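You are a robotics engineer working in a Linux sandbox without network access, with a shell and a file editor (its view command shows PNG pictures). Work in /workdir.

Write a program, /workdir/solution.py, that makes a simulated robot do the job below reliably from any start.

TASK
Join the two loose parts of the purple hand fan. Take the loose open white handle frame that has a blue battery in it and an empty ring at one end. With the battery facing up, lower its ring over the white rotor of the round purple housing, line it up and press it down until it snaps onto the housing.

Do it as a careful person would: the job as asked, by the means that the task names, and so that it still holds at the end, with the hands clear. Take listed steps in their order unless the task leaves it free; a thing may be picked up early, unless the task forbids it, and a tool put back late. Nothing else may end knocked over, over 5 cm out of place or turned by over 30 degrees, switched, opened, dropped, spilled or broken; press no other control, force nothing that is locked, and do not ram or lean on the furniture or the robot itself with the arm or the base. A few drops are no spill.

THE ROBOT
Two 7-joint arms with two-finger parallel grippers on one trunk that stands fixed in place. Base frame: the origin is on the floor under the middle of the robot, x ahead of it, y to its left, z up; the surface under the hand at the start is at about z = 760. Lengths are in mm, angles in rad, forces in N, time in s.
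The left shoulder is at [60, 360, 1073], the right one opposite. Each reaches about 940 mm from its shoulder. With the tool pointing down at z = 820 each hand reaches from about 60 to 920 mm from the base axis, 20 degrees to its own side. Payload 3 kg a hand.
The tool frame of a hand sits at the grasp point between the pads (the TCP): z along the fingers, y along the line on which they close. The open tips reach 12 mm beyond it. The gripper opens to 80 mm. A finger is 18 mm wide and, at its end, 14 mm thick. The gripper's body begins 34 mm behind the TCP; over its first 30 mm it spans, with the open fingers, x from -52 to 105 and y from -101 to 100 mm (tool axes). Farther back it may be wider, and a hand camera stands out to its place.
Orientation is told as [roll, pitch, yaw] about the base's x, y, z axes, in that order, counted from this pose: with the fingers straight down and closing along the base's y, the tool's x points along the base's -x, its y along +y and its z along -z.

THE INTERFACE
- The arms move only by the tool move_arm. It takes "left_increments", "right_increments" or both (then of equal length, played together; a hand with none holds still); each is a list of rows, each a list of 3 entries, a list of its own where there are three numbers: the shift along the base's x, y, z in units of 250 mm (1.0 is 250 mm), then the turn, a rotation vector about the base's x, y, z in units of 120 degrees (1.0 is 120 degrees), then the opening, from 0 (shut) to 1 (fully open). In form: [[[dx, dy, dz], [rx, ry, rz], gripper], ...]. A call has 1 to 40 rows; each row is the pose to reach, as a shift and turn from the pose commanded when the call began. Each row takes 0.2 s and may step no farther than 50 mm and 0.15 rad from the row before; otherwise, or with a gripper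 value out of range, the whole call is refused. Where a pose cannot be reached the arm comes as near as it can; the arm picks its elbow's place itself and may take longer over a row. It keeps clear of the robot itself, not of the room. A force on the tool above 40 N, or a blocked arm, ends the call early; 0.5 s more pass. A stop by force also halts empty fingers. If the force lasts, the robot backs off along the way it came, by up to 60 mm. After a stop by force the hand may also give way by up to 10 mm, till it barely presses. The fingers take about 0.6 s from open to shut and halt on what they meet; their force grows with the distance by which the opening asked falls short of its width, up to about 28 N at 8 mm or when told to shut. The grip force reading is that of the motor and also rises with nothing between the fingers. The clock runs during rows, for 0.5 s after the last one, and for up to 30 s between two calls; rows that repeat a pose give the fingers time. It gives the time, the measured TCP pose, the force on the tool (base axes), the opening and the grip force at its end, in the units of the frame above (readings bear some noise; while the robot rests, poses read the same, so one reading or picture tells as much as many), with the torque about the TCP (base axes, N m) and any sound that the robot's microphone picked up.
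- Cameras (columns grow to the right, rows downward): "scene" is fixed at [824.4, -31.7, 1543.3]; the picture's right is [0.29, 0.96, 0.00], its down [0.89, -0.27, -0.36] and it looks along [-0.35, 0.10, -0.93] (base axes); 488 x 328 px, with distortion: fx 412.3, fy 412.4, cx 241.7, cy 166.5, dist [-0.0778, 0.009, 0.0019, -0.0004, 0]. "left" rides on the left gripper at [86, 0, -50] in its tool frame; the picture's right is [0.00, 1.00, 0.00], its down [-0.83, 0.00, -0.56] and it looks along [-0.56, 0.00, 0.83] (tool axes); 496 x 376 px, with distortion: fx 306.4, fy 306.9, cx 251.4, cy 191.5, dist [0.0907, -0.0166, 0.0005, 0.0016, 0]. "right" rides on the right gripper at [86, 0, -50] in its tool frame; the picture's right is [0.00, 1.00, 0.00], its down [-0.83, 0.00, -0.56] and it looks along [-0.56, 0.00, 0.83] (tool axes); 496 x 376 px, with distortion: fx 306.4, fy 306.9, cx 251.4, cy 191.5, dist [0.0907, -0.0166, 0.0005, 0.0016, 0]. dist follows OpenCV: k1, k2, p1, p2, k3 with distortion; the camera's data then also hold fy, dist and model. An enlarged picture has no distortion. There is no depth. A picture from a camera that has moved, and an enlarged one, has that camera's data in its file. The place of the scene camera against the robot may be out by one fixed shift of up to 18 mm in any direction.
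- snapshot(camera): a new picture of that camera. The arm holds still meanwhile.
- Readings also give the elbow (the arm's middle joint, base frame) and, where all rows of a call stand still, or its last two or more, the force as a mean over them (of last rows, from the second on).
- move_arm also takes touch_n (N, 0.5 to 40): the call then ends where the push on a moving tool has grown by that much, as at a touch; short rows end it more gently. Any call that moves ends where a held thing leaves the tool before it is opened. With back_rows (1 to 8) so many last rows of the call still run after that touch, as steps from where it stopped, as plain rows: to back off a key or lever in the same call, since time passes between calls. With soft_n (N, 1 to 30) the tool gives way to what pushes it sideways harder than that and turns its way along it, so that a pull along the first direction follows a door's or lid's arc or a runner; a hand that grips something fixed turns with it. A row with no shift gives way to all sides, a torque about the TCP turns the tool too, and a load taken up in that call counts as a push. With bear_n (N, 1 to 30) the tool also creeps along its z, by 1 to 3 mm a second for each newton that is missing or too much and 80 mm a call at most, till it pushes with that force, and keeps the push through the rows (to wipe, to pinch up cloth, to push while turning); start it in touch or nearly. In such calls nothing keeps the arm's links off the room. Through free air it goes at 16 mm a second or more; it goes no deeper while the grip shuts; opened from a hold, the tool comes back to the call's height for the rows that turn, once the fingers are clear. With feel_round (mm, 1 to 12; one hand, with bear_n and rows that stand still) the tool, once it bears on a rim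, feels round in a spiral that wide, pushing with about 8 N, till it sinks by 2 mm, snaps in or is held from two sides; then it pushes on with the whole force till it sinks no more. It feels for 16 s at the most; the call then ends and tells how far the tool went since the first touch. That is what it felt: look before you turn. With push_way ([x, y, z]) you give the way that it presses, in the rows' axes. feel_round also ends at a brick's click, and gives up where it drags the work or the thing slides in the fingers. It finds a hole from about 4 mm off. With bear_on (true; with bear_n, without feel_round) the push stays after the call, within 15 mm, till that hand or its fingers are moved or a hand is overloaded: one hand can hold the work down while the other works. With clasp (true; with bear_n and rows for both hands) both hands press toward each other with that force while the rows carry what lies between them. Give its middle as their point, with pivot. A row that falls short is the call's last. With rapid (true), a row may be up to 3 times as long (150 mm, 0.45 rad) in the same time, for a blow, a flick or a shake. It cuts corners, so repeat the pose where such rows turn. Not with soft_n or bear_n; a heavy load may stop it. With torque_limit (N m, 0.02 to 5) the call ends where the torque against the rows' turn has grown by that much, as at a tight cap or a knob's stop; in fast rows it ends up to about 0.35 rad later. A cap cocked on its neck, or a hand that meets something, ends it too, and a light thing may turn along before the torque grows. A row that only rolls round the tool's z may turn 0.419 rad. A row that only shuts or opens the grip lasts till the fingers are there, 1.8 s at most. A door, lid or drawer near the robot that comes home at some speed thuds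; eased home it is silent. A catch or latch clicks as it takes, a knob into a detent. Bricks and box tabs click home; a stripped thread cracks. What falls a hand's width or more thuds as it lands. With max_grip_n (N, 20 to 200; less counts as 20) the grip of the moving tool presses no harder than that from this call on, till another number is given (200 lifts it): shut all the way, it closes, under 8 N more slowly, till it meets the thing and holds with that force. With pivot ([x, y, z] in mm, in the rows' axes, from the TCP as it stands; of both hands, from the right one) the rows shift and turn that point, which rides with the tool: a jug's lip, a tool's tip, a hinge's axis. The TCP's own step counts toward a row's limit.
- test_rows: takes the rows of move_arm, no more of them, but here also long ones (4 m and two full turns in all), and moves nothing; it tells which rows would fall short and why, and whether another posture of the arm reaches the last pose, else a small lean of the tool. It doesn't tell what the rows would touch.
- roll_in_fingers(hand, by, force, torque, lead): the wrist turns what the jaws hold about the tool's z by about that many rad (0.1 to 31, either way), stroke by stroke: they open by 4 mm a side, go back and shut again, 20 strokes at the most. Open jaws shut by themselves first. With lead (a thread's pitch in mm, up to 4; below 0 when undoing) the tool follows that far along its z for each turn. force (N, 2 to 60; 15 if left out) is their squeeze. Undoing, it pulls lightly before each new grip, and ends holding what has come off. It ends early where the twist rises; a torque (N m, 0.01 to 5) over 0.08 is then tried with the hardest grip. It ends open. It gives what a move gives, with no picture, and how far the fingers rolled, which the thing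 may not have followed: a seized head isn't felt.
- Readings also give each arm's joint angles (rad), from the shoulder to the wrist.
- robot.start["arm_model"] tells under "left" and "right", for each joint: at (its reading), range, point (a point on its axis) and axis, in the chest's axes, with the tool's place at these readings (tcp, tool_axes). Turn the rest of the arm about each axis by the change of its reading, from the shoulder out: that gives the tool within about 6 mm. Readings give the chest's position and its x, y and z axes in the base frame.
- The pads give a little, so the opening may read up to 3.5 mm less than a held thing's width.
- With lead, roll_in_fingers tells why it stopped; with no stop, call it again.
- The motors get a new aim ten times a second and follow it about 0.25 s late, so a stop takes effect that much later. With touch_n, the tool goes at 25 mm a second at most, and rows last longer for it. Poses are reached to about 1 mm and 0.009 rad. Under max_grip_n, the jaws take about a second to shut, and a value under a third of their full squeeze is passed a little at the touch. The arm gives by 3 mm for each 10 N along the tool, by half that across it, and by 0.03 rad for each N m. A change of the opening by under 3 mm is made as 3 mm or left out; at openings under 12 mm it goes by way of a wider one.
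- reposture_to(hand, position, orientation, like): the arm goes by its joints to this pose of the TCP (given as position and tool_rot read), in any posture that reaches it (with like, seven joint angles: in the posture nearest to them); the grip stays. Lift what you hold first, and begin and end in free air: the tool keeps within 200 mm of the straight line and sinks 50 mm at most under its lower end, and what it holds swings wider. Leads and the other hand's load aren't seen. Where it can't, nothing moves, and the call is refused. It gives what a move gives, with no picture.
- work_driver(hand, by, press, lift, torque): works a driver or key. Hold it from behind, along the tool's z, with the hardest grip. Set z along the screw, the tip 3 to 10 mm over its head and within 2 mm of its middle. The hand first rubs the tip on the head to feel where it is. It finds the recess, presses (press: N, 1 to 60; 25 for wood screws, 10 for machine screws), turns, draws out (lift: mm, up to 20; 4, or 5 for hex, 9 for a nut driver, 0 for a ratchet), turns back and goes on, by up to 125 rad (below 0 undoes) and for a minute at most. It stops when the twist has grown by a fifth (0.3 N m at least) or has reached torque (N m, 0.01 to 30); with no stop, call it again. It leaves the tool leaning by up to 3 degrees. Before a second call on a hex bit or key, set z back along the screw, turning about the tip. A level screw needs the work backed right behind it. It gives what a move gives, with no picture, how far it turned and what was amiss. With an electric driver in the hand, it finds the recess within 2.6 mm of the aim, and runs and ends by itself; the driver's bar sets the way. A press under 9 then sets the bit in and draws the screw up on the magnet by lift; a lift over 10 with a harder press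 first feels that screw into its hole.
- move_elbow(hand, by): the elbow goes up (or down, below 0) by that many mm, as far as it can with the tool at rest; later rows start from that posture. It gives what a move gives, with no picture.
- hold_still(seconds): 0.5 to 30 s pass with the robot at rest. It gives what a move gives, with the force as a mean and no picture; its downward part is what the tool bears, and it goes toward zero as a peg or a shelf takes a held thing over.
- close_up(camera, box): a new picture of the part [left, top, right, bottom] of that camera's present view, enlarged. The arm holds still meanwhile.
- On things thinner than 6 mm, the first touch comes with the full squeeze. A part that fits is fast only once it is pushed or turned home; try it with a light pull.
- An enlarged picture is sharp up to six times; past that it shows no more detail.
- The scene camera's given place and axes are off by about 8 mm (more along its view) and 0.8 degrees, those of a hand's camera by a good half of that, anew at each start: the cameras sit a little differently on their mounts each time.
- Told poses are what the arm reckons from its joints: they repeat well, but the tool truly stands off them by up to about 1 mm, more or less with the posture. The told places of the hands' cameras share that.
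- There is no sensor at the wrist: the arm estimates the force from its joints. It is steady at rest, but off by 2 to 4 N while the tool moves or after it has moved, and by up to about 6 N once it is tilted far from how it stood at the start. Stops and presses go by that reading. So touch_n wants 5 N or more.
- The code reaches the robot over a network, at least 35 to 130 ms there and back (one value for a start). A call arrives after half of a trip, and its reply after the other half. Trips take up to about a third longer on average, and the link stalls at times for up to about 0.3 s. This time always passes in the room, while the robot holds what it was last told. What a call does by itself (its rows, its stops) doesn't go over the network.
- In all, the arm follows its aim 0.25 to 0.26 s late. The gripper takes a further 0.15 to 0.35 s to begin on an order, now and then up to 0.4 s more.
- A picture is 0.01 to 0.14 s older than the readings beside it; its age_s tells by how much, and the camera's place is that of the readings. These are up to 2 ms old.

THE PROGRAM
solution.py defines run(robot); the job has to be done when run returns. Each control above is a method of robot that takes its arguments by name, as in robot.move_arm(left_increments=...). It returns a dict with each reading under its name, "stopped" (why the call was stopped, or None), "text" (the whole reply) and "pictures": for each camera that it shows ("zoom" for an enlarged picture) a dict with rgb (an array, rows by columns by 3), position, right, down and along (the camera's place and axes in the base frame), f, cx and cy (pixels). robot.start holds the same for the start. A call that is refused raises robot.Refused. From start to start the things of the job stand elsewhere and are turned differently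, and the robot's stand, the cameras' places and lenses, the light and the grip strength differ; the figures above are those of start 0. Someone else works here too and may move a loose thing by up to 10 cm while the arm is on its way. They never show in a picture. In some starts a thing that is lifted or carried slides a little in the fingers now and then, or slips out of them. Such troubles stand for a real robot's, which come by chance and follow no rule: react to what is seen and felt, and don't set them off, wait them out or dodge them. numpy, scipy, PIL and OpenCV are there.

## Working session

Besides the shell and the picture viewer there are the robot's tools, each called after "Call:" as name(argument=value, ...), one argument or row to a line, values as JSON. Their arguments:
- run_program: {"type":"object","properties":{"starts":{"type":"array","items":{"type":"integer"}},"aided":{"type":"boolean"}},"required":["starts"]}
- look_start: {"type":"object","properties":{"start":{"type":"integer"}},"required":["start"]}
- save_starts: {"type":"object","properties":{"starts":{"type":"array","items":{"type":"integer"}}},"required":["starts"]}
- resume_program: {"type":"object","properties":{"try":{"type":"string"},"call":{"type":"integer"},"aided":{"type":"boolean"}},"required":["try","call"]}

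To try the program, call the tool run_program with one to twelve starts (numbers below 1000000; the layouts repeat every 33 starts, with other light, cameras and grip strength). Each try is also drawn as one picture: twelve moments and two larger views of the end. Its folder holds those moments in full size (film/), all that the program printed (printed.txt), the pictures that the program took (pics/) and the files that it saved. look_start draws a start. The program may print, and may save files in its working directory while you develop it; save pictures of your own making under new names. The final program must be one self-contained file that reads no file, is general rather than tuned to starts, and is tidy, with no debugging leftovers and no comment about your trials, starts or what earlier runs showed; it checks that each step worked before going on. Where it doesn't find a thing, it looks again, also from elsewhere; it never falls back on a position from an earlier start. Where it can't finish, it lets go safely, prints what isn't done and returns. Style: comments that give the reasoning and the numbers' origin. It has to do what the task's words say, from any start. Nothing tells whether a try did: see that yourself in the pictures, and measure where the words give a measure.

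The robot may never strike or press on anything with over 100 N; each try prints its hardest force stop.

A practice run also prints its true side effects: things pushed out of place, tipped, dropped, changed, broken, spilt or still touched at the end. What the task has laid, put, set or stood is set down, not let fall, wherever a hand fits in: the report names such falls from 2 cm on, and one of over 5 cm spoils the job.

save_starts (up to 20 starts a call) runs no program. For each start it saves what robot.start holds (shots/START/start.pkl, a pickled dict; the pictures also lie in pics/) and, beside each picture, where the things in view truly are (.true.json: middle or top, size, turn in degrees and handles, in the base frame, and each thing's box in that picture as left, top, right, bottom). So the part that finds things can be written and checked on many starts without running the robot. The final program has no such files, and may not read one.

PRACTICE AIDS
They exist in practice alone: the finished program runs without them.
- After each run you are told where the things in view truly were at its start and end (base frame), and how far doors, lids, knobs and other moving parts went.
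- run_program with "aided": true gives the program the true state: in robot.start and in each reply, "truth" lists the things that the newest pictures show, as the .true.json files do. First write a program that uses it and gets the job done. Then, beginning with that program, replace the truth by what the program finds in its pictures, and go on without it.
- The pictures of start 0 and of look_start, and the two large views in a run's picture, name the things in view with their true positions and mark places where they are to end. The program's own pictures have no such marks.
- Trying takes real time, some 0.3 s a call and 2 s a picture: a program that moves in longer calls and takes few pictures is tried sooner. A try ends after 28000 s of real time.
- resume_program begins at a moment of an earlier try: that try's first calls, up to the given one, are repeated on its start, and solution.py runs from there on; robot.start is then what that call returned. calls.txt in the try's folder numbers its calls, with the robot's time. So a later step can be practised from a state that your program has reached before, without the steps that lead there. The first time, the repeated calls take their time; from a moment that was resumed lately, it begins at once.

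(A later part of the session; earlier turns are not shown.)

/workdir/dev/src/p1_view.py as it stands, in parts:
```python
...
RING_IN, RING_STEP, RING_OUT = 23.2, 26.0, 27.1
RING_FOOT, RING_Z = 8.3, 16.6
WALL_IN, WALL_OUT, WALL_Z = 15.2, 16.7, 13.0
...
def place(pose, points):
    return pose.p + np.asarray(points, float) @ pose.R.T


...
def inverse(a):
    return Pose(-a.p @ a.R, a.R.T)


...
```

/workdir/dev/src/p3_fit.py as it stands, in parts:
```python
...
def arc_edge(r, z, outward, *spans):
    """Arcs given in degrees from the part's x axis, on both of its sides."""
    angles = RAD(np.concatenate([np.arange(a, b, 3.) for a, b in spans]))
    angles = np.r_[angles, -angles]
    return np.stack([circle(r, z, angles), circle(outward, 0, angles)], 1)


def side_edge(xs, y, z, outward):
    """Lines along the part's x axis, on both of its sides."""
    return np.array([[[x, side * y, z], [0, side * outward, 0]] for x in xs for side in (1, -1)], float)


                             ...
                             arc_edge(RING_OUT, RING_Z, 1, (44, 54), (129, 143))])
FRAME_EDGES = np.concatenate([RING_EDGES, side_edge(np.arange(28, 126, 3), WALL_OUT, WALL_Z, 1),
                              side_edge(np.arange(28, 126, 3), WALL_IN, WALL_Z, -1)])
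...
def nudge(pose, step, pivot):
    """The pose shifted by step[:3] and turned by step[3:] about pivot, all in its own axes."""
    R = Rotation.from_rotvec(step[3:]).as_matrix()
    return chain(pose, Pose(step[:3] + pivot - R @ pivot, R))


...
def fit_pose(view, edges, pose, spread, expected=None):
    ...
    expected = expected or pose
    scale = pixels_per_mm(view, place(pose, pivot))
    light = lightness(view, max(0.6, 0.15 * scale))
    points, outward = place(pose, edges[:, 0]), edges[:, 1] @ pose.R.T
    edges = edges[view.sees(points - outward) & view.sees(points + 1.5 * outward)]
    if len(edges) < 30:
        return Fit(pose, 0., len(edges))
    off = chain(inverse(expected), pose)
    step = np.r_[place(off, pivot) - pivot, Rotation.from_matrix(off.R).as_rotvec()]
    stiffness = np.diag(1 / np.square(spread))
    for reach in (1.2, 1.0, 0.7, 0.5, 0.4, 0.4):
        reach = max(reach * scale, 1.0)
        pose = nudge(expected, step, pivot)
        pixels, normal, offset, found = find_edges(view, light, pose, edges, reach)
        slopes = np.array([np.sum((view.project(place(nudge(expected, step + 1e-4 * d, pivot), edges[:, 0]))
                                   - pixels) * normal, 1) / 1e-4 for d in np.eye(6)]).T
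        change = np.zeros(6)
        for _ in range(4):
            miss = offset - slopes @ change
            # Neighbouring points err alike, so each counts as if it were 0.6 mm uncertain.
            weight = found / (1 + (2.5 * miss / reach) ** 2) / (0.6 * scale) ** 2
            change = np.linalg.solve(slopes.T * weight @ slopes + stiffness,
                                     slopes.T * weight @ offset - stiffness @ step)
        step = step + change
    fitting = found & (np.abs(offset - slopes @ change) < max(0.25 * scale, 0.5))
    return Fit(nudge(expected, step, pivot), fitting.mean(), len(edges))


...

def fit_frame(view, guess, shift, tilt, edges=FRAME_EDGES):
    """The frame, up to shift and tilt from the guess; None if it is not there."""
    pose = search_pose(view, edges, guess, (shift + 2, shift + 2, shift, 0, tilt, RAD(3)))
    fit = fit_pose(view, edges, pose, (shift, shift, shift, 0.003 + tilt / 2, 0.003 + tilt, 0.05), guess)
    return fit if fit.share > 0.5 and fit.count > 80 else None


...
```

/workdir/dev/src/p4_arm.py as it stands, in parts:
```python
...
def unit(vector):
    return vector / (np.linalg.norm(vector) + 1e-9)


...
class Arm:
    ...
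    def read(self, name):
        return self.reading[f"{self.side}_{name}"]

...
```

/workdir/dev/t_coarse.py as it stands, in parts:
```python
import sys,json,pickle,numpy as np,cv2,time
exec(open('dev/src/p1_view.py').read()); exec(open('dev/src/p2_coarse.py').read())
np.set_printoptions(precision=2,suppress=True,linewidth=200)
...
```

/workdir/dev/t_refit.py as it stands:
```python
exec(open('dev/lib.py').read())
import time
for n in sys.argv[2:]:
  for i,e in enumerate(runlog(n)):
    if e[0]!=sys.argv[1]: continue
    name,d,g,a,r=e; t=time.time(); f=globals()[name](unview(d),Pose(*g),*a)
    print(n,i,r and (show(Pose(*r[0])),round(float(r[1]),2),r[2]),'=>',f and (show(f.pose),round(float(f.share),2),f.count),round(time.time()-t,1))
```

View /workdir/dev/m.png

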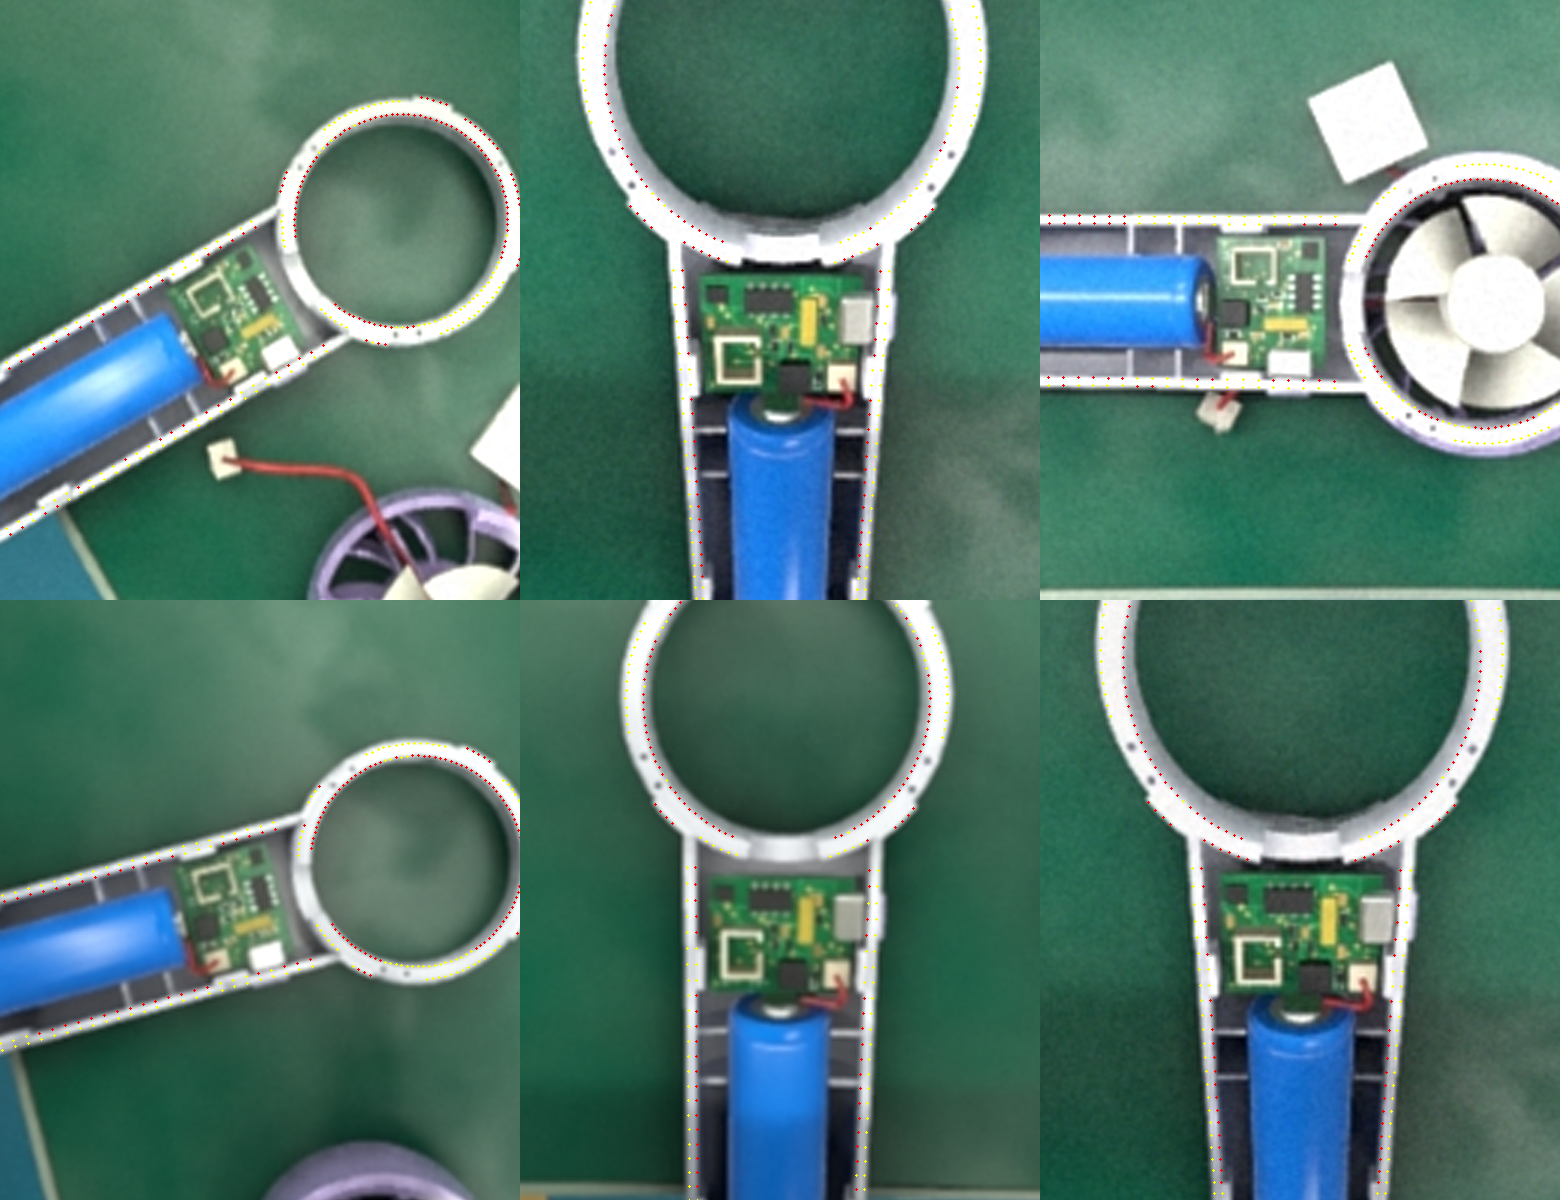

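```bash
cd /workdir; python - <<'E'
s=open('dev/src/p3_fit.py').read()
a=s.index('FRAME_EDGES ='); b=s.index('Fit = ')
s=s[:a]+'''WALL_XS = np.r_[28:42:3, 52:95:3]              # clips widen the walls between these stretches
FRAME_EDGES = np.concatenate([arc_edge(RING_IN, RING_Z, -1, (22, 180)), side_edge(WALL_XS, WALL_OUT, WALL_Z, 1),
                              side_edge(WALL_XS, WALL_IN, WALL_Z, -1)])
LEDGE_EDGES = arc_edge(RING_OUT, LEDGE_Z, 1, (60, 180))

'''+s[b:]
s=s.replace('''    step = np.r_[place(off, pivot) - pivot, Rotation.from_matrix(off.R).as_rotvec()]
    stiffness = np.diag(1 / np.square(spread))
''','''    # The seventh unknown: by how many pixels light faces look wider than they are.
    step = np.r_[place(off, pivot) - pivot, Rotation.from_matrix(off.R).as_rotvec(), 0]
    stiffness = np.diag(1 / np.square([*spread, 0.4]))
''')
s=s.replace('''                                   - pixels) * normal, 1) / 1e-4 for d in np.eye(6)]).T
        change = np.zeros(6)
''','''                                   - pixels) * normal, 1) / 1e-4 + d[6] for d in np.eye(7)]).T
        offset -= step[6]
        change = np.zeros(7)
''')
s=s.replace("R = Rotation.from_rotvec(step[3:]).as_matrix()","R = Rotation.from_rotvec(step[3:6]).as_matrix()")
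s=s.replace("< max(0.25 * scale, 0.5))","< max(0.25 * scale, 0.7))")
s=s.replace("reach = max(reach * scale, 1.0)","reach = max(reach * scale, 1.5)")
s=s.replace('''def fit_frame(view, guess, shift, tilt, edges=FRAME_EDGES):
    """The frame, up to shift and tilt from the guess; None if it is not there."""
''','''def fit_frame(view, guess, shift, tilt, edges=None):
    """The frame, up to shift and tilt from the guess; None if it is not there."""
    if edges is None:
        # The ledge round the ring is its outline, except where its side faces the camera.
        sight = unit(place(inverse(guess), view.camera.p))
        edges = np.concatenate([FRAME_EDGES, LEDGE_EDGES[LEDGE_EDGES[:, 1] @ sight < 0.2]])
''')
open('dev/src/p3_fit.py','w').write(s)
s=open('dev/src/p1_view.py').read()
s=s.replace("RING_FOOT, RING_Z = 8.3, 16.6","RING_FOOT, LEDGE_Z, RING_Z = 8.3, 14.0, 16.6")
open('dev/src/p1_view.py','w').write(s)
E
python dev/t_refit.py fit_frame 22.0 22.1 22.3 22.4 20.9| sed 's/array//g; s/  */ /g' | cut -c1-170 | head -24;  python dev/t_refit.py fit_held_frame 22.0 22.3 20.9| sed 's/array//g; s/  */ /g' | cut -c1-170 | head -8; python dev/t_refit.py fit_housing 22.0 | sed 's/array//g; s/  */ /g' | cut -c1-170 | head -12
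```

```text
22.0 9 (([793.98, -57.75, 761.47, 0. , -0.02, 135.39]), 0.65, 312) => (([793.92, -57.69, 761.02, 0.01, -0.03, 135.39]), 0.86, 266) 0.9
22.0 15 (([675.09, -65.6 , 778.27, 0.07, 4.93, -11.41]), 0.51, 301) => (([674.81, -65.52, 779.56, 0.21, 7.05, -11.41]), 0.93, 301) 0.7
22.0 16 (([678.09, -66.18, 777.71, 0.77, 4.99, -11.48]), 0.58, 305) => (([677.75, -66.13, 778.92, 0.72, 6.98, -11.48]), 0.9, 305) 0.5
22.1 7 (([836.83, -19.13, 761.6 , -0. , -0.02, 135.17]), 0.6, 312) => (([837.04, -19.18, 760.78, 0.01, -0.05, 135.24]), 0.89, 266) 0.6
22.1 8 (([834.49, -30.31, 759.36, 0. , -0.01, 135.13]), 0.56, 312) => (([834.66, -30.37, 758.44, 0.01, -0.06, 135.2 ]), 0.75, 266) 0.7
22.1 10 (([ 801.19, -6.08, 761.39, -0. , -0.03, -151.09]), 0.74, 312) => (([ 801.17, -6.1 , 760.88, -0. , -0.05, -151.1 ]), 0.89, 266) 0.6
22.1 14 (([ 825.36, -264.18, 777.15, 0.24, 6.31, 106.37]), 0.8, 312) => (([ 825.37, -264.29, 777.68, 0.37, 6.64, 106.37]), 0.92, 312) 0.7
22.1 15 (([ 826.11, -265.43, 777.8 , 0.11, 7.14, 104.32]), 0.79, 312) => (([ 826.03, -265.55, 778.55, 0.63, 7.4 , 104.31]), 0.9, 312) 0.5
22.3 3 (([865.95, -55.9 , 758.13, 0. , -0.01, 135.07]), 0.51, 312) => (([866.03, -55.87, 757.9 , 0. , -0.04, 135.05]), 0.9, 266) 0.7
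22.3 4 (([868.18, -57.62, 758.66, 0. , -0.02, 135.09]), 0.62, 312) => (([868.25, -57.66, 758.32, 0. , -0.06, 135.09]), 0.83, 266) 0.6
22.3 6 None => (([ 760.17, -216.16, 758.59, -0. , -0.06, 135.66]), 0.86, 247) 0.5
22.3 10 (([ 760.16, -216.4 , 759.46, 0. , -0.01, 135.66]), 0.59, 296) => (([ 760.18, -216.42, 759.44, 0. , -0.04, 135.67]), 0.89, 245) 0.6
22.3 14 None => (([779.72, -90.91, 778.01, 0.99, 7.64, 44.68]), 0.85, 312) 0.5
22.4 7 (([827.84, -22.47, 754.91, 0. , -0.01, 135.2 ]), 0.53, 312) => (([827.85, -22.39, 754.98, 0.01, -0.07, 135.24]), 0.87, 266) 0.6
22.4 8 None => (([828.25, -20.25, 756.18, 0. , -0.05, 135.18]), 0.85, 266) 0.6
22.4 12 (([827.76, -22.69, 754.77, 0. , -0.01, 135.21]), 0.51, 312) => (([827.79, -22.59, 754.84, 0.01, -0.07, 135.28]), 0.88, 266) 0.6
22.4 13 None => (([828.14, -20.17, 756.2 , -0. , -0.04, 135.17]), 0.9, 266) 0.6
22.4 17 None => (([827.94, -22.43, 755.02, 0.01, -0.07, 135.26]), 0.88, 266) 0.7
22.4 21 None => (([827.95, -22.77, 754.68, 0.01, -0.07, 135.26]), 0.89, 266) 0.6
22.4 25 (([827.83, -22.81, 754.86, 0. , -0.01, 135.19]), 0.51, 312) => (([827.82, -22.71, 755.05, 0.01, -0.08, 135.25]), 0.85, 266) 0.8
22.4 26 None => (([828.07, -20.01, 756.05, 0. , -0.05, 135.13]), 0.87, 266) 0.6
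22.4 30 None => (([827.74, -22.56, 755.11, 0. , -0.07, 135.24]), 0.88, 266) 0.7
22.4 34 None => (([827.77, -22.42, 754.89, 0. , -0.07, 135.26]), 0.88, 266) 0.6
20.9 3 (([793.73, -58.08, 761.31, 0. , -0.02, 134.83]), 0.61, 312) => (([793.69, -58.05, 761.17, 0.01, -0.04, 134.83]), 0.89, 266) 0.7
22.0 10 (([672.21, -65.47, 825.34, -0.26, 11.35, -11.51]), 0.82, 168) => (([672.24, -65.47, 825.35, -0.25, 11.31, -11.51]), 0.76, 168) 0.6
22.0 12 (([672.53, -67.08, 816.03, -0.23, 0.03, -11.33]), 0.89, 158) => (([672.53, -67.08, 816.03, -0.23, 0.05, -11.33]), 0.89, 158) 0.0
22.0 14 (([672.97, -67.04, 775.6 , -0.42, 0.73, -11.37]), 0.78, 156) => (([672.95, -67.04, 775.56, -0.4 , 0.86, -11.37]), 0.76, 156) 0.0
22.3 11 (([778.74, -89.6 , 814.14, -0.06, 0.02, 44.78]), 0.86, 144) => (([778.74, -89.6 , 814.14, -0.06, 0.03, 44.78]), 0.85, 144) 0.0
22.3 13 (([779.97, -90.26, 773.74, -0.12, 0.17, 44.83]), 0.74, 142) => (([779.96, -90.26, 773.73, -0.12, 0.23, 44.83]), 0.74, 142) 0.5
20.9 4 (([ 751.69, -228.57, 818.73, -0.01, 3.83, 93.92]), 0.83, 178) => (([ 751.78, -228.74, 818.92, 0.03, 4.14, 93.92]), 0.91, 178) 0.0
20.9 6 (([ 753.03, -226.73, 816.13, 0.3 , 0.69, 94.51]), 0.92, 172) => (([ 753.03, -226.73, 816.13, 0.3 , 0.69, 94.51]), 0.92, 172) 0.0
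20.9 8 (([ 752.61, -226.63, 777.74, 0.48, 0.45, 94.45]), 0.79, 172) => (([ 752.6 , -226.62, 777.73, 0.49, 0.45, 94.45]), 0.8, 172) 0.0
22.0 0 (([679.88, -65.02, 758.3 , -0. , 0. , -30.71]), 1.0, 196) => (([679.88, -65.02, 758.33, -0. , 0.01, -30.72]), 1.0, 196) 0.5
22.0 1 (([681.84, -67.15, 757.42, -0.01, 0.01, -30.57]), 0.95, 193) => (([681.8 , -67.17, 757.63, -0.01, 0. , -30.62]), 0.98, 193) 0.1
22.0 3 (([685.05, -66.37, 766.32, 0. , 0. , -30.88]), 1.0, 196) => (([685.05, -66.37, 766.32, 0. , 0.01, -30.77]), 0.99, 196) 0.4
22.0 4 (([680.93, -62.05, 765.52, 0.03, -0.01, -30.99]), 0.93, 187) => (([680.94, -62.05, 765.5 , 0.04, -0.01, -31. ]), 0.93, 187) 0.4
22.0 5 (([682.67, -64.66, 761.31, 0. , 0.01, -30.88]), 0.89, 196) => (([682.66, -64.66, 761.31, 0. , 0.01, -30.88]), 0.91, 196) 0.1
22.0 6 (([673.98, -65.56, 761.39, 0. , 0.01, -11.43]), 0.96, 196) => (([673.97, -65.55, 761.35, 0. , 0.01, -11.6 ]), 0.94, 196) 0.4
22.0 7 (([674.02, -65.48, 761.31, 0.03, -0.01, -11.39]), 0.92, 189) => (([674.01, -65.48, 761.28, 0.04, -0. , -11.5 ]), 0.89, 189) 0.3
22.0 11 (([672.56, -67.23, 760.52, -0.01, 0.01, -11.1 ]), 0.85, 78) => (([672.55, -67.22, 760.41, -0.01, 0.01, -11.11]), 0.9, 78) 0.1
22.0 13 (([672.19, -67.42, 760.48, -0.01, 0. , -11.06]), 0.89, 71) => (([672.19, -67.42, 760.54, -0.01, 0. , -11.09]), 0.92, 71) 0.1
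```

```bash
cd /workdir; ls; ls dev dev/src; wc -l dev/src/*; cat dev/build.sh
```

```text
__pycache__
dev
pics
runs
shots
solution.py
start0
dev:
base.py
build.sh
crops.py
lg.sh
lib.py
m.png
m2.png
maps.py
maps_p.py
mont.py
off005.npy
ov.py
scene0.png
scene1.png
scene2.png
scene3.png
src
summ.py
t1.py
t_coarse.py
t_feat.py
t_fits.py
t_map.py
t_refit.py
t_ring.py
tri.py
x_debug.py
x_kin.py

dev/src:
p1_view.py
p2_coarse.py
p3_fit.py
p4_arm.py
p5_map.py
p6_plan.py
p7_job.py
  159 dev/src/p1_view.py
   76 dev/src/p2_coarse.py
  240 dev/src/p3_fit.py
  181 dev/src/p4_arm.py
  117 dev/src/p5_map.py
  167 dev/src/p6_plan.py
  429 dev/src/p7_job.py
 1369 total
#!/bin/bash
# usage: build.sh [extra files]  -> solution.py
cd /workdir; python - "$@" <<'P'
import glob,sys
parts=sorted(glob.glob('dev/src/p[0-9]_*.py'))+sys.argv[1:]
open('solution.py','w').write('\n\n'.join(open(f).read().rstrip('\n')+'\n' for f in parts))
P
python -m py_compile solution.py && wc -l solution.py
```

```bash
cd /workdir; cat dev/src/p1_view.py dev/src/p2_coarse.py
```

```text
"""Join a hand fan's handle frame to its motor housing.

The program looks, plans and acts in a loop, so that it starts afresh from what it sees
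whenever a part has been moved or has slipped. Lengths are mm, angles rad, forces N.
"""
from collections import namedtuple

import cv2
import numpy as np
from scipy import ndimage
from scipy.spatial.transform import Rotation

RAD = np.radians
UP = np.array([0., 0., 1.])
TABLE_Z = 760.0                   # as told; the pictures refine it

# Housing, measured from enlarged pictures. Its x axis points out through the notch in its
# wall, in which the frame's handle comes to lie.
RIM_IN, RIM_OUT, RIM_Z = 27.2, 29.5, 26.0
NOTCH_HALF, SILL_Z = RAD(40), 13.0    # half the notch's width, and the wall's height in it
ROTOR_R, ROTOR_Z = 20.5, 45.0
PLATE_WAY = RAD(-59)              # a cooling plate hangs on short leads on this side

# Frame, measured likewise. Its origin is under the ring's middle, x runs along the handle.
RING_IN, RING_STEP, RING_OUT = 23.2, 26.0, 27.1
RING_FOOT, LEDGE_Z, RING_Z = 8.3, 14.0, 16.6
WALL_IN, WALL_OUT, WALL_Z = 15.2, 16.7, 13.0
TAIL = 130.5
BATTERY_FROM, BATTERY_TO, BATTERY_Z = 53.5, 118.5, 21.0

Pose = namedtuple("Pose", "p R")  # a place and its axes (the columns of R)


class Trouble(Exception):
    """A step did not go as planned: look again and plan anew."""


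class OutOfSight(Trouble):
    """No hand can bring its camera over a place."""


class GiveUp(Exception):
    """The job cannot be finished."""


def turn(axis, angle):
    return Rotation.from_rotvec(np.eye(3)["xyz".index(axis)] * angle).as_matrix()


def way(angle):
    return np.array([np.cos(angle), np.sin(angle), 0.])


def wrap(angle):
    return (angle + np.pi) % (2 * np.pi) - np.pi


def heading(pose):
    return np.arctan2(pose.R[1, 0], pose.R[0, 0])


def pitch_of(pose):
    return np.arcsin(-pose.R[2, 0])


def place(pose, points):
    return pose.p + np.asarray(points, float) @ pose.R.T


def chain(a, b):
    return Pose(place(a, b.p), a.R @ b.R)


def inverse(a):
    return Pose(-a.p @ a.R, a.R.T)


def circle(r, z, angles=np.linspace(0, 2 * np.pi, 48, endpoint=False)):
    return np.stack([r * np.cos(angles), r * np.sin(angles), np.full(len(angles), z)], -1)


def block(xs, ys, zs):
    return np.array([[x, y, z] for x in xs for y in ys for z in zs], float)


def ramp(value, low, high):
    return np.clip((value - low) / (high - low), 0, 1)


# ------------------------------------------------------------------------------- pictures

class View:
    """A picture and its camera, whose axes are the picture's right, down and along."""

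    def __init__(self, picture, side=None):
        self.side = side
        self.rgb = picture["rgb"].astype(np.float32)
        self.focal = np.array([picture["f"], picture.get("fy", picture["f"])])
        self.middle = np.array([picture["cx"], picture["cy"]])
        self.dist = picture.get("dist", np.zeros(5))
        axes = [picture[name] for name in ("right", "down", "along")]
        self.told = self.camera = Pose(np.array(picture["position"], float), np.array(axes, float).T)
        self.clear = np.ones(self.rgb.shape[:2], np.float32)

    def project(self, points):
        q = (np.asarray(points) - self.camera.p) @ self.camera.R
        # Points behind the camera are pushed far off the picture.
        xy = np.clip(q[..., :2] / np.maximum(q[..., 2:], 1e-3), -1.5, 1.5)
        x, y = xy[..., 0], xy[..., 1]
        k1, k2, p1, p2, k3 = self.dist
        r2 = x * x + y * y
        gain = 1 + r2 * (k1 + r2 * (k2 + r2 * k3))
        bent = np.stack([x * gain + 2 * p1 * x * y + p2 * (r2 + 2 * x * x),
                         y * gain + 2 * p2 * x * y + p1 * (r2 + 2 * y * y)], -1)
        return self.middle + self.focal * bent

    @staticmethod
    def sample(image, pixels):
        return cv2.remap(image, pixels.astype(np.float32), None, cv2.INTER_LINEAR)

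    def sees(self, points):
        return self.sample(self.clear, self.project(points)[None])[0] > 0.99

    def lay_flat(self, grid, image=None):
        """The picture's colours at a grid of points, and where they are known."""
        pixels = self.project(grid)
        return (self.sample(self.rgb if image is None else image, pixels),
                self.sample(self.clear, pixels) > 0.99)

    def outline(self, points):
        """Mask of what a convex body with these corners covers."""
        mask = np.zeros(self.clear.shape, np.uint8)
        cv2.fillConvexPoly(mask, cv2.convexHull(np.round(self.project(points)).astype(np.int32)), 1)
        return mask > 0

    def hide_fingers(self, tool, gap):
        for side in (1, -1):
            finger = block([-14, 12], side * (gap / 2 + np.array([-2, 34])), [-34, 15])
            self.clear[self.outline(place(tool, finger))] = 0

    def hide_frame(self, frame):
        def disc(r, heights):
            return self.outline(place(frame, np.concatenate([circle(r, z) for z in heights])))
        hole = disc(RING_IN - 0.5, [RING_FOOT]) & disc(RING_IN - 0.5, [RING_Z])
        self.clear[disc(RING_OUT + 0.6, [RING_FOOT, RING_Z]) & ~hole] = 0
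        self.clear[self.outline(place(frame, block([20, TAIL], [-18, 18], [0, WALL_Z])))] = 0


def level_grid(middle, half, cell, z):
    """Points of a level rectangle; rows go along y, columns along x."""
    half = np.broadcast_to(half, 2)
    x, y = np.meshgrid(*(m + np.arange(-h, h + cell / 2, cell) for m, h in zip(middle, half)))
    return np.stack([x, y, np.full_like(x, z)], -1)


def tints(rgb):
    """Log ratios red/green and blue/green: light and shade leave them alone."""
    logs = np.log(rgb + 8)
    return logs[..., 0] - logs[..., 1], logs[..., 2] - logs[..., 1]
# ------------------------------------------------------------- rough search, seen from above

SEARCH_CELL = 2.0


def around(image, radius):
    """For every cell, the image's values at 16 places on a circle round it."""
    shifts = circle(radius / SEARCH_CELL, 0, np.arange(16) * np.pi / 8)
    return np.array([cv2.warpAffine(image, np.array([[1, 0, -x], [0, 1, -y]]), image.shape[::-1])
                     for x, y, _ in shifts])


def blur(image, mm):
    return cv2.GaussianBlur(image, (0, 0), mm / SEARCH_CELL)


def peaks(score, least):
    """The best cells, each at least 20 mm from a better one."""
    found = []
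    score = score.copy()
    while len(found) < 8 and score.max() > least:
        row, column = np.unravel_index(score.argmax(), score.shape)
        found.append((float(score[row, column]), (row, column)))
        cv2.circle(score, (int(column), int(row)), int(20 / SEARCH_CELL), 0, -1)
    return found


def housing_guesses(view, middle, half, table):
    """(score, pose) of white rotors that stand in a darker, purple ring on the green mat."""
    lift = 32                                     # between the rim and the rotor's top
    grid = level_grid(middle, half, SEARCH_CELL, table + lift)
    rgb, known = view.lay_flat(grid)
    rgb *= known[..., None]
    light = rgb.mean(-1)
    red, blue = tints(rgb)
    core, core_red, core_blue = blur(light, 7) + 1, blur(red, 7), blur(blue, 7)
    gap = 1 - np.sort(around(light, 23), 0)[11] / core
    beyond = 1 - np.sort(around(light, 37), 0)[11] / core
    # Colours are judged against the rotor's, which cancels the camera's cast.
    bluer = around(blue, 25).mean(0) - core_blue
    redder = around(red, 25).mean(0) - core_red
    green = np.minimum(core_red - around(red, 44) - 0.12, core_blue - around(blue, 44) + 0.05)
    mat = np.sort(green, 0)[10]
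    score = (np.clip(gap, 0, 1) * ramp(beyond, 0.1, 0.3) * ramp(bluer, 0, 0.12)
             * ramp(redder, -0.25, -0.08) * ramp(mat, -0.06, 0.02) * ramp(core, 70, 140)
             * ramp(-np.hypot(core_red, core_blue), -0.35, -0.2))
    return [(value, Pose(grid[at] - lift * UP, np.eye(3))) for value, at in peaks(score, 0.03)]


def frame_guesses(view, middle, half, table):
    """(score, pose) of white rings with green inside that have a blue battery beside them."""
    grid = level_grid(middle, half, SEARCH_CELL, table + RING_Z)
    rgb, known = view.lay_flat(grid)
    rgb *= known[..., None]
    light = rgb.mean(-1)
    red, blue = tints(rgb)
    darker = np.maximum(blur(light, 7), around(light, 34))
    contrast = np.clip(1 - darker / (around(light, 25) + 1), -0.1, 0.5).mean(0)
    score = contrast * ramp(-blur(red + blue, 7), 0.05, 0.2)

    angles = RAD(np.arange(0, 360, 2))
    along = np.arange(BATTERY_FROM + 6, BATTERY_TO - 5, 4)
    strips = [block(along, ys, [0]) for ys in ([-5, 0, 5], [-17, -15], [15, 17])]
    guesses = []
    for value, at in peaks(score, 0.15):
        blueness = []
        for strip in strips:
            colours, _ = view.lay_flat(grid[at] + np.array([strip @ turn("z", a).T for a in angles]))
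            strip_red, strip_blue = tints(colours)
            blueness.append(np.mean(np.minimum(strip_blue - strip_red, 3 * strip_blue), 1))
        battery = blueness[0] - np.maximum(np.maximum(blueness[1], blueness[2]), 0)
        k = battery.argmax()
        if battery[k] > 0.25:
            guesses.append((value * ramp(battery[k], 0, 0.8),
                            Pose(grid[at] - RING_Z * UP, turn("z", angles[k]))))
    return sorted(guesses, key=lambda guess: -guess[0])
```

```bash
cd /workdir; cat dev/src/p3_fit.py
```

```text
# ------------------------------------------------------------------- fitting outlines closely
# Both parts have narrow, level top faces that are lighter than what lies beside them. An edge
# model has rows (point, outward), where outward leads from such a face across its edge.

def arc_edge(r, z, outward, *spans):
    """Arcs given in degrees from the part's x axis, on both of its sides."""
    angles = RAD(np.concatenate([np.arange(a, b, 3.) for a, b in spans]))
    angles = np.r_[angles, -angles]
    return np.stack([circle(r, z, angles), circle(outward, 0, angles)], 1)


def side_edge(xs, y, z, outward):
    """Lines along the part's x axis, on both of its sides."""
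    return np.array([[[x, side * y, z], [0, side * outward, 0]] for x in xs for side in (1, -1)], float)


RIM_EDGES = np.concatenate([arc_edge(RIM_IN, RIM_Z, -1, (44, 180)), arc_edge(RIM_OUT, RIM_Z, 1, (44, 180))])
NOTCH_EDGES = np.array([[r * way(side * NOTCH_HALF) + RIM_Z * UP, way(side * (NOTCH_HALF - np.pi / 2))]
                        for r in np.linspace(RIM_IN + 0.6, RIM_OUT - 0.4, 6) for side in (1, -1)])
HOUSING_EDGES = np.concatenate([RIM_EDGES, NOTCH_EDGES])
RING_EDGES = np.concatenate([arc_edge(RING_IN, RING_Z, -1, (22, 180)),
                             arc_edge(RING_STEP, RING_Z, 1, (18, 34), (80, 122), (152, 176)),
                             arc_edge(RING_OUT, RING_Z, 1, (44, 54), (129, 143))])
WALL_XS = np.r_[28:42:3, 52:95:3]              # clips widen the walls between these stretches
FRAME_EDGES = np.concatenate([arc_edge(RING_IN, RING_Z, -1, (22, 180)), side_edge(WALL_XS, WALL_OUT, WALL_Z, 1),
                              side_edge(WALL_XS, WALL_IN, WALL_Z, -1)])
LEDGE_EDGES = arc_edge(RING_OUT, LEDGE_Z, 1, (60, 180))

Fit = namedtuple("Fit", "pose share count")   # share of the count of visible points that fit


def nudge(pose, step, pivot):
    """The pose shifted by step[:3] and turned by step[3:] about pivot, all in its own axes."""
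    R = Rotation.from_rotvec(step[3:6]).as_matrix()
    return chain(pose, Pose(step[:3] + pivot - R @ pivot, R))


def lightness(view, sigma):
    """Red plus blue: high on white and on purple, low on the green mat."""
    return cv2.GaussianBlur(view.rgb[..., 0] + view.rgb[..., 2], (0, 0), sigma) + 20


def pixels_per_mm(view, point):
    return view.focal[0] / ((point - view.camera.p) @ view.camera.R[:, 2])


def edge_contrast(view, light, points, outward):
    """How much lighter it is just inside than just outside (0 where unseen); any shape."""
    inside, outside = (view.project(points + k * outward).reshape(len(points), -1, 2) for k in (-0.9, 0.9))
    a, b = view.sample(light, inside), view.sample(light, outside)
    seen = np.minimum(view.sample(view.clear, inside), view.sample(view.clear, outside)) > 0.99
    return (np.clip((a - b) / (a + b + 1), -0.15, 0.15) * seen).reshape(points.shape[:-1])


def search_pose(view, edges, pose, spans):
    """The best of all shifts (up to spans[:3]) and turns (spans[3:]) about the top face."""
    edges = edges[::max(1, len(edges) // 90) | 1]
    pivot = edges[0, 0] * UP
    light = lightness(view, 0.4 * pixels_per_mm(view, place(pose, pivot)) + 0.3)
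    strides = (1.0, 1.0, 2.0, RAD(3), RAD(3), RAD(1))
    ticks = [np.linspace(-s, s, 2 * int(np.ceil(s / d)) + 1) for s, d in zip(spans, strides)]
    shifts = block(*ticks[:3])
    best = (-np.inf, pose)
    for angles in block(*ticks[3:]):
        turned = nudge(pose, np.r_[0, 0, 0, angles], pivot)
        points = place(turned, edges[:, 0]) + (shifts @ pose.R.T)[:, None]
        score = edge_contrast(view, light, points, edges[:, 1] @ turned.R.T).sum(1) - np.abs(angles).sum() / 5
        if score.max() > best[0]:
            best = (score.max(), Pose(turned.p + pose.R @ shifts[score.argmax()], turned.R))
    return best[1]


def find_edges(view, light, pose, edges, reach):
    """Per model point: its pixel, the edge's normal, how far off the real edge is, and if found."""
    points, outward = place(pose, edges[:, 0]), edges[:, 1] @ pose.R.T
    pixels = view.project(points)
    tangent = view.project(points + 0.1 * np.cross(pose.R[:, 2], outward)) - pixels
    tangent /= np.linalg.norm(tangent, axis=1, keepdims=True) + 1e-9
    normal = tangent[:, ::-1] * [-1, 1]               # seen from above, this points outward
    offsets = np.linspace(-reach - 1, reach + 1, 8 * int(reach + 1) + 1)
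    spacing = offsets[1] - offsets[0]
    line = pixels[:, None] + offsets[:, None] * normal[:, None]
    profile = sum(view.sample(light, line + k * tangent[:, None]) for k in (-1, 0, 1))
    drop = -ndimage.gaussian_filter1d(profile, 0.4 / spacing, 1, order=1) / spacing
    drop /= profile.max(1, keepdims=True) + 1
    is_peak = (drop[:, 1:-1] >= drop[:, :-2]) & (drop[:, 1:-1] > drop[:, 2:])
    k = np.argmax(is_peak * drop[:, 1:-1] * np.exp(-(offsets[1:-1] / reach) ** 2), 1) + 1
    rows = np.arange(len(k))
    before, at, after = drop[rows, k - 1], drop[rows, k], drop[rows, k + 1]
    offset = offsets[k] + spacing * np.clip((before - after) / (2 * (before - 2 * at + after) - 1e-9), -1, 1)
    return pixels, normal, offset, is_peak[rows, k - 1] & (at > 0.012)


def fit_pose(view, edges, pose, spread, expected=None):
    """Robust least squares on the edges; spread is how far the pose may be from the expected."""
    pivot = edges[0, 0] * UP
    expected = expected or pose
    scale = pixels_per_mm(view, place(pose, pivot))
    light = lightness(view, max(0.6, 0.15 * scale))
    points, outward = place(pose, edges[:, 0]), edges[:, 1] @ pose.R.T
    edges = edges[view.sees(points - outward) & view.sees(points + 1.5 * outward)]
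    if len(edges) < 30:
        return Fit(pose, 0., len(edges))
    off = chain(inverse(expected), pose)
    # The seventh unknown: by how many pixels light faces look wider than they are.
    step = np.r_[place(off, pivot) - pivot, Rotation.from_matrix(off.R).as_rotvec(), 0]
    stiffness = np.diag(1 / np.square([*spread, 0.4]))
    for reach in (1.2, 1.0, 0.7, 0.5, 0.4, 0.4):
        reach = max(reach * scale, 1.5)
        pose = nudge(expected, step, pivot)
        pixels, normal, offset, found = find_edges(view, light, pose, edges, reach)
        slopes = np.array([np.sum((view.project(place(nudge(expected, step + 1e-4 * d, pivot), edges[:, 0]))
                                   - pixels) * normal, 1) / 1e-4 + d[6] for d in np.eye(7)]).T
        offset -= step[6]
        change = np.zeros(7)
        for _ in range(4):
            miss = offset - slopes @ change
            # Neighbouring points err alike, so each counts as if it were 0.6 mm uncertain.
            weight = found / (1 + (2.5 * miss / reach) ** 2) / (0.6 * scale) ** 2
            change = np.linalg.solve(slopes.T * weight @ slopes + stiffness,
                                     slopes.T * weight @ offset - stiffness @ step)
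        step = step + change
    fitting = found & (np.abs(offset - slopes @ change) < max(0.25 * scale, 0.7))
    return Fit(nudge(expected, step, pivot), fitting.mean(), len(edges))


def past_rotor(view, housing, edges):
    """The edges that the rotor does not hide from this camera."""
    eye = place(inverse(housing), view.camera.p)
    points = edges[:, 0]
    free = np.ones(len(edges), bool)
    # Toward its top the blades are narrow and mostly leave the view free.
    for z, radius in np.linspace((RIM_Z, ROTOR_R + 2), (ROTOR_Z, ROTOR_R - 5), 5):
        crossing = points + (eye - points) * ((z - points[:, 2]) / (eye[2] - points[:, 2]))[:, None]
        free &= np.hypot(crossing[:, 0], crossing[:, 1]) > radius
    return edges[free]


def search_notch(view, guess, shift):
    """From straight above: the place and turn at which the rim fits, and the sill in its notch."""
    light = lightness(view, 0.4 * pixels_per_mm(view, guess.p) + 0.3)
    angles = RAD(np.arange(0, 360, 4))
    across = np.arange(-shift - 2, shift + 2.5)
    places = guess.p + block(across, across, np.arange(-shift, shift + 1, 2))
    outer, inner, sill = (edge_contrast(view, light, places[:, None] + circle(r, z, angles), circle(out, 0, angles))
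                          for r, z, out in ((RIM_OUT, RIM_Z, 1), (RIM_IN, RIM_Z, -1), (RIM_OUT, SILL_Z, 1)))
    rim = outer + inner / 2
    width = int(2 * NOTCH_HALF / angles[1]) | 1
    score = rim.sum(1, keepdims=True) + width * ndimage.uniform_filter1d(sill - rim, width, 1, mode="wrap")
    at, k = np.unravel_index(score.argmax(), score.shape)
    return Pose(places[at], turn("z", angles[k]))


def fit_housing(view, guess, shift, notch_known):
    """The standing housing, up to shift from the guess; None if it is not there."""
    if notch_known:
        pose = search_pose(view, past_rotor(view, guess, RIM_EDGES), guess, (shift + 2, shift + 2, shift, 0, 0, 0))
    else:
        pose = search_notch(view, guess, shift)
    edges, spread = past_rotor(view, pose, HOUSING_EDGES), (shift, shift, shift, 0.003, 0.003, 0.05)
    pose = fit_pose(view, edges, pose, spread, Pose(guess.p, pose.R)).pose
    pose = search_pose(view, NOTCH_EDGES, pose, (0, 0, 0, 0, 0, RAD(8)))
    fit = fit_pose(view, edges, pose, spread, Pose(guess.p, pose.R))
    return fit if fit.share > 0.62 and fit.count > 45 else None


def fit_frame(view, guess, shift, tilt, edges=None):
    """The frame, up to shift and tilt from the guess; None if it is not there."""
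    if edges is None:
        # The ledge round the ring is its outline, except where its side faces the camera.
        sight = unit(place(inverse(guess), view.camera.p))
        edges = np.concatenate([FRAME_EDGES, LEDGE_EDGES[LEDGE_EDGES[:, 1] @ sight < 0.2]])
    pose = search_pose(view, edges, guess, (shift + 2, shift + 2, shift, 0, tilt, RAD(3)))
    fit = fit_pose(view, edges, pose, (shift, shift, shift, 0.003 + tilt / 2, 0.003 + tilt, 0.05), guess)
    return fit if fit.share > 0.5 and fit.count > 80 else None


def fit_held_frame(view, guess):
    """The ring in front of the camera. The jaws let it slide and tip, but not roll or swing."""
    spread = (5, 3, 5, 0.01, 0.1, 0.01)
    fit = fit_pose(view, RING_EDGES, guess, spread)
    for spans in ((4, 3, 4, 0, RAD(3), 0), (12, 1, 24, 0, RAD(21), 0)):
        if fit.share < 0.75:
            other = fit_pose(view, RING_EDGES, search_pose(view, RING_EDGES, guess, spans), spread)
            fit = max(fit, other, key=lambda f: f.share * f.count)
    return fit if fit.share > 0.5 and fit.count > 80 else None


class Mounts:
    """How the hand cameras truly sit and how high the table is, from all sightings so far.

    A part that stands still must come out at one place from every side. That is linear in the
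    cameras' small shifts and turns, the table's height and the places of the parts.
    """

    def __init__(self):
        self.offsets = {"left": np.zeros(6), "right": np.zeros(6)}
        self.table = TABLE_Z
        self.sightings = []

    def correct(self, view):
        view.camera = nudge(view.told, self.offsets[view.side], np.zeros(3))
        return view

    def knows(self, side):
        return any(seen[0][0] == side for seen in self.sightings)

    def learn(self, views, poses, height):
        """Take in one part's poses as fitted in several views; height is that of its top face."""
        self.sightings.append([(view.side, view.told, place(inverse(view.camera), pose.p + height * UP), height)
                               for view, pose in zip(views, poses)])
        n = 13 + 2 * len(self.sightings)
        # Told errors of a hand camera: about 4.5 mm and 0.45 degrees in all.
        rows = [np.eye(13, n) / np.r_[[3.] * 3, [0.005] * 3, [3.] * 3, [0.005] * 3, 2.][:, None]]
        values = [np.zeros(13)]
        for k, seen in enumerate(self.sightings):
            for side, told, point, top in seen:
                row = np.zeros((3, n))
                at = 6 * (side == "right")
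                row[:, at:at + 6] = np.hstack([-np.eye(3), np.cross(np.eye(3), point)])
                row[:, [13 + 2 * k, 14 + 2 * k, 12]] = told.R.T
                # Distance comes from apparent size and is less sure than direction.
                distance = np.linalg.norm(point)
                ray = np.outer(point, point) / distance ** 2
                weight = (np.eye(3) - ray) / 0.4 + ray / (0.3 + 0.004 * distance)
                rows.append(weight @ row)
                values.append(weight @ (point + (told.p - (TABLE_Z + top) * UP) @ told.R))
        rows, values = np.vstack(rows), np.concatenate(values)
        solution = np.linalg.lstsq(rows, values, rcond=None)[0]
        if np.abs(rows @ solution - values)[-3 * len(views):].max() > 5:
            self.sightings.pop()
            raise Trouble("a part moved between two pictures")
        self.offsets = {"left": solution[:6], "right": solution[6:12]}
        self.table = TABLE_Z + solution[12]
        yaws = np.array([heading(chain(chain(self.correct_told(view), inverse(view.camera)), pose))
                         for view, pose in zip(views, poses)])
        return Pose(np.r_[solution[-2:], self.table], turn("z", np.angle(np.exp(1j * yaws).sum())))

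    def correct_told(self, view):
        return nudge(view.told, self.offsets[view.side], np.zeros(3))
```

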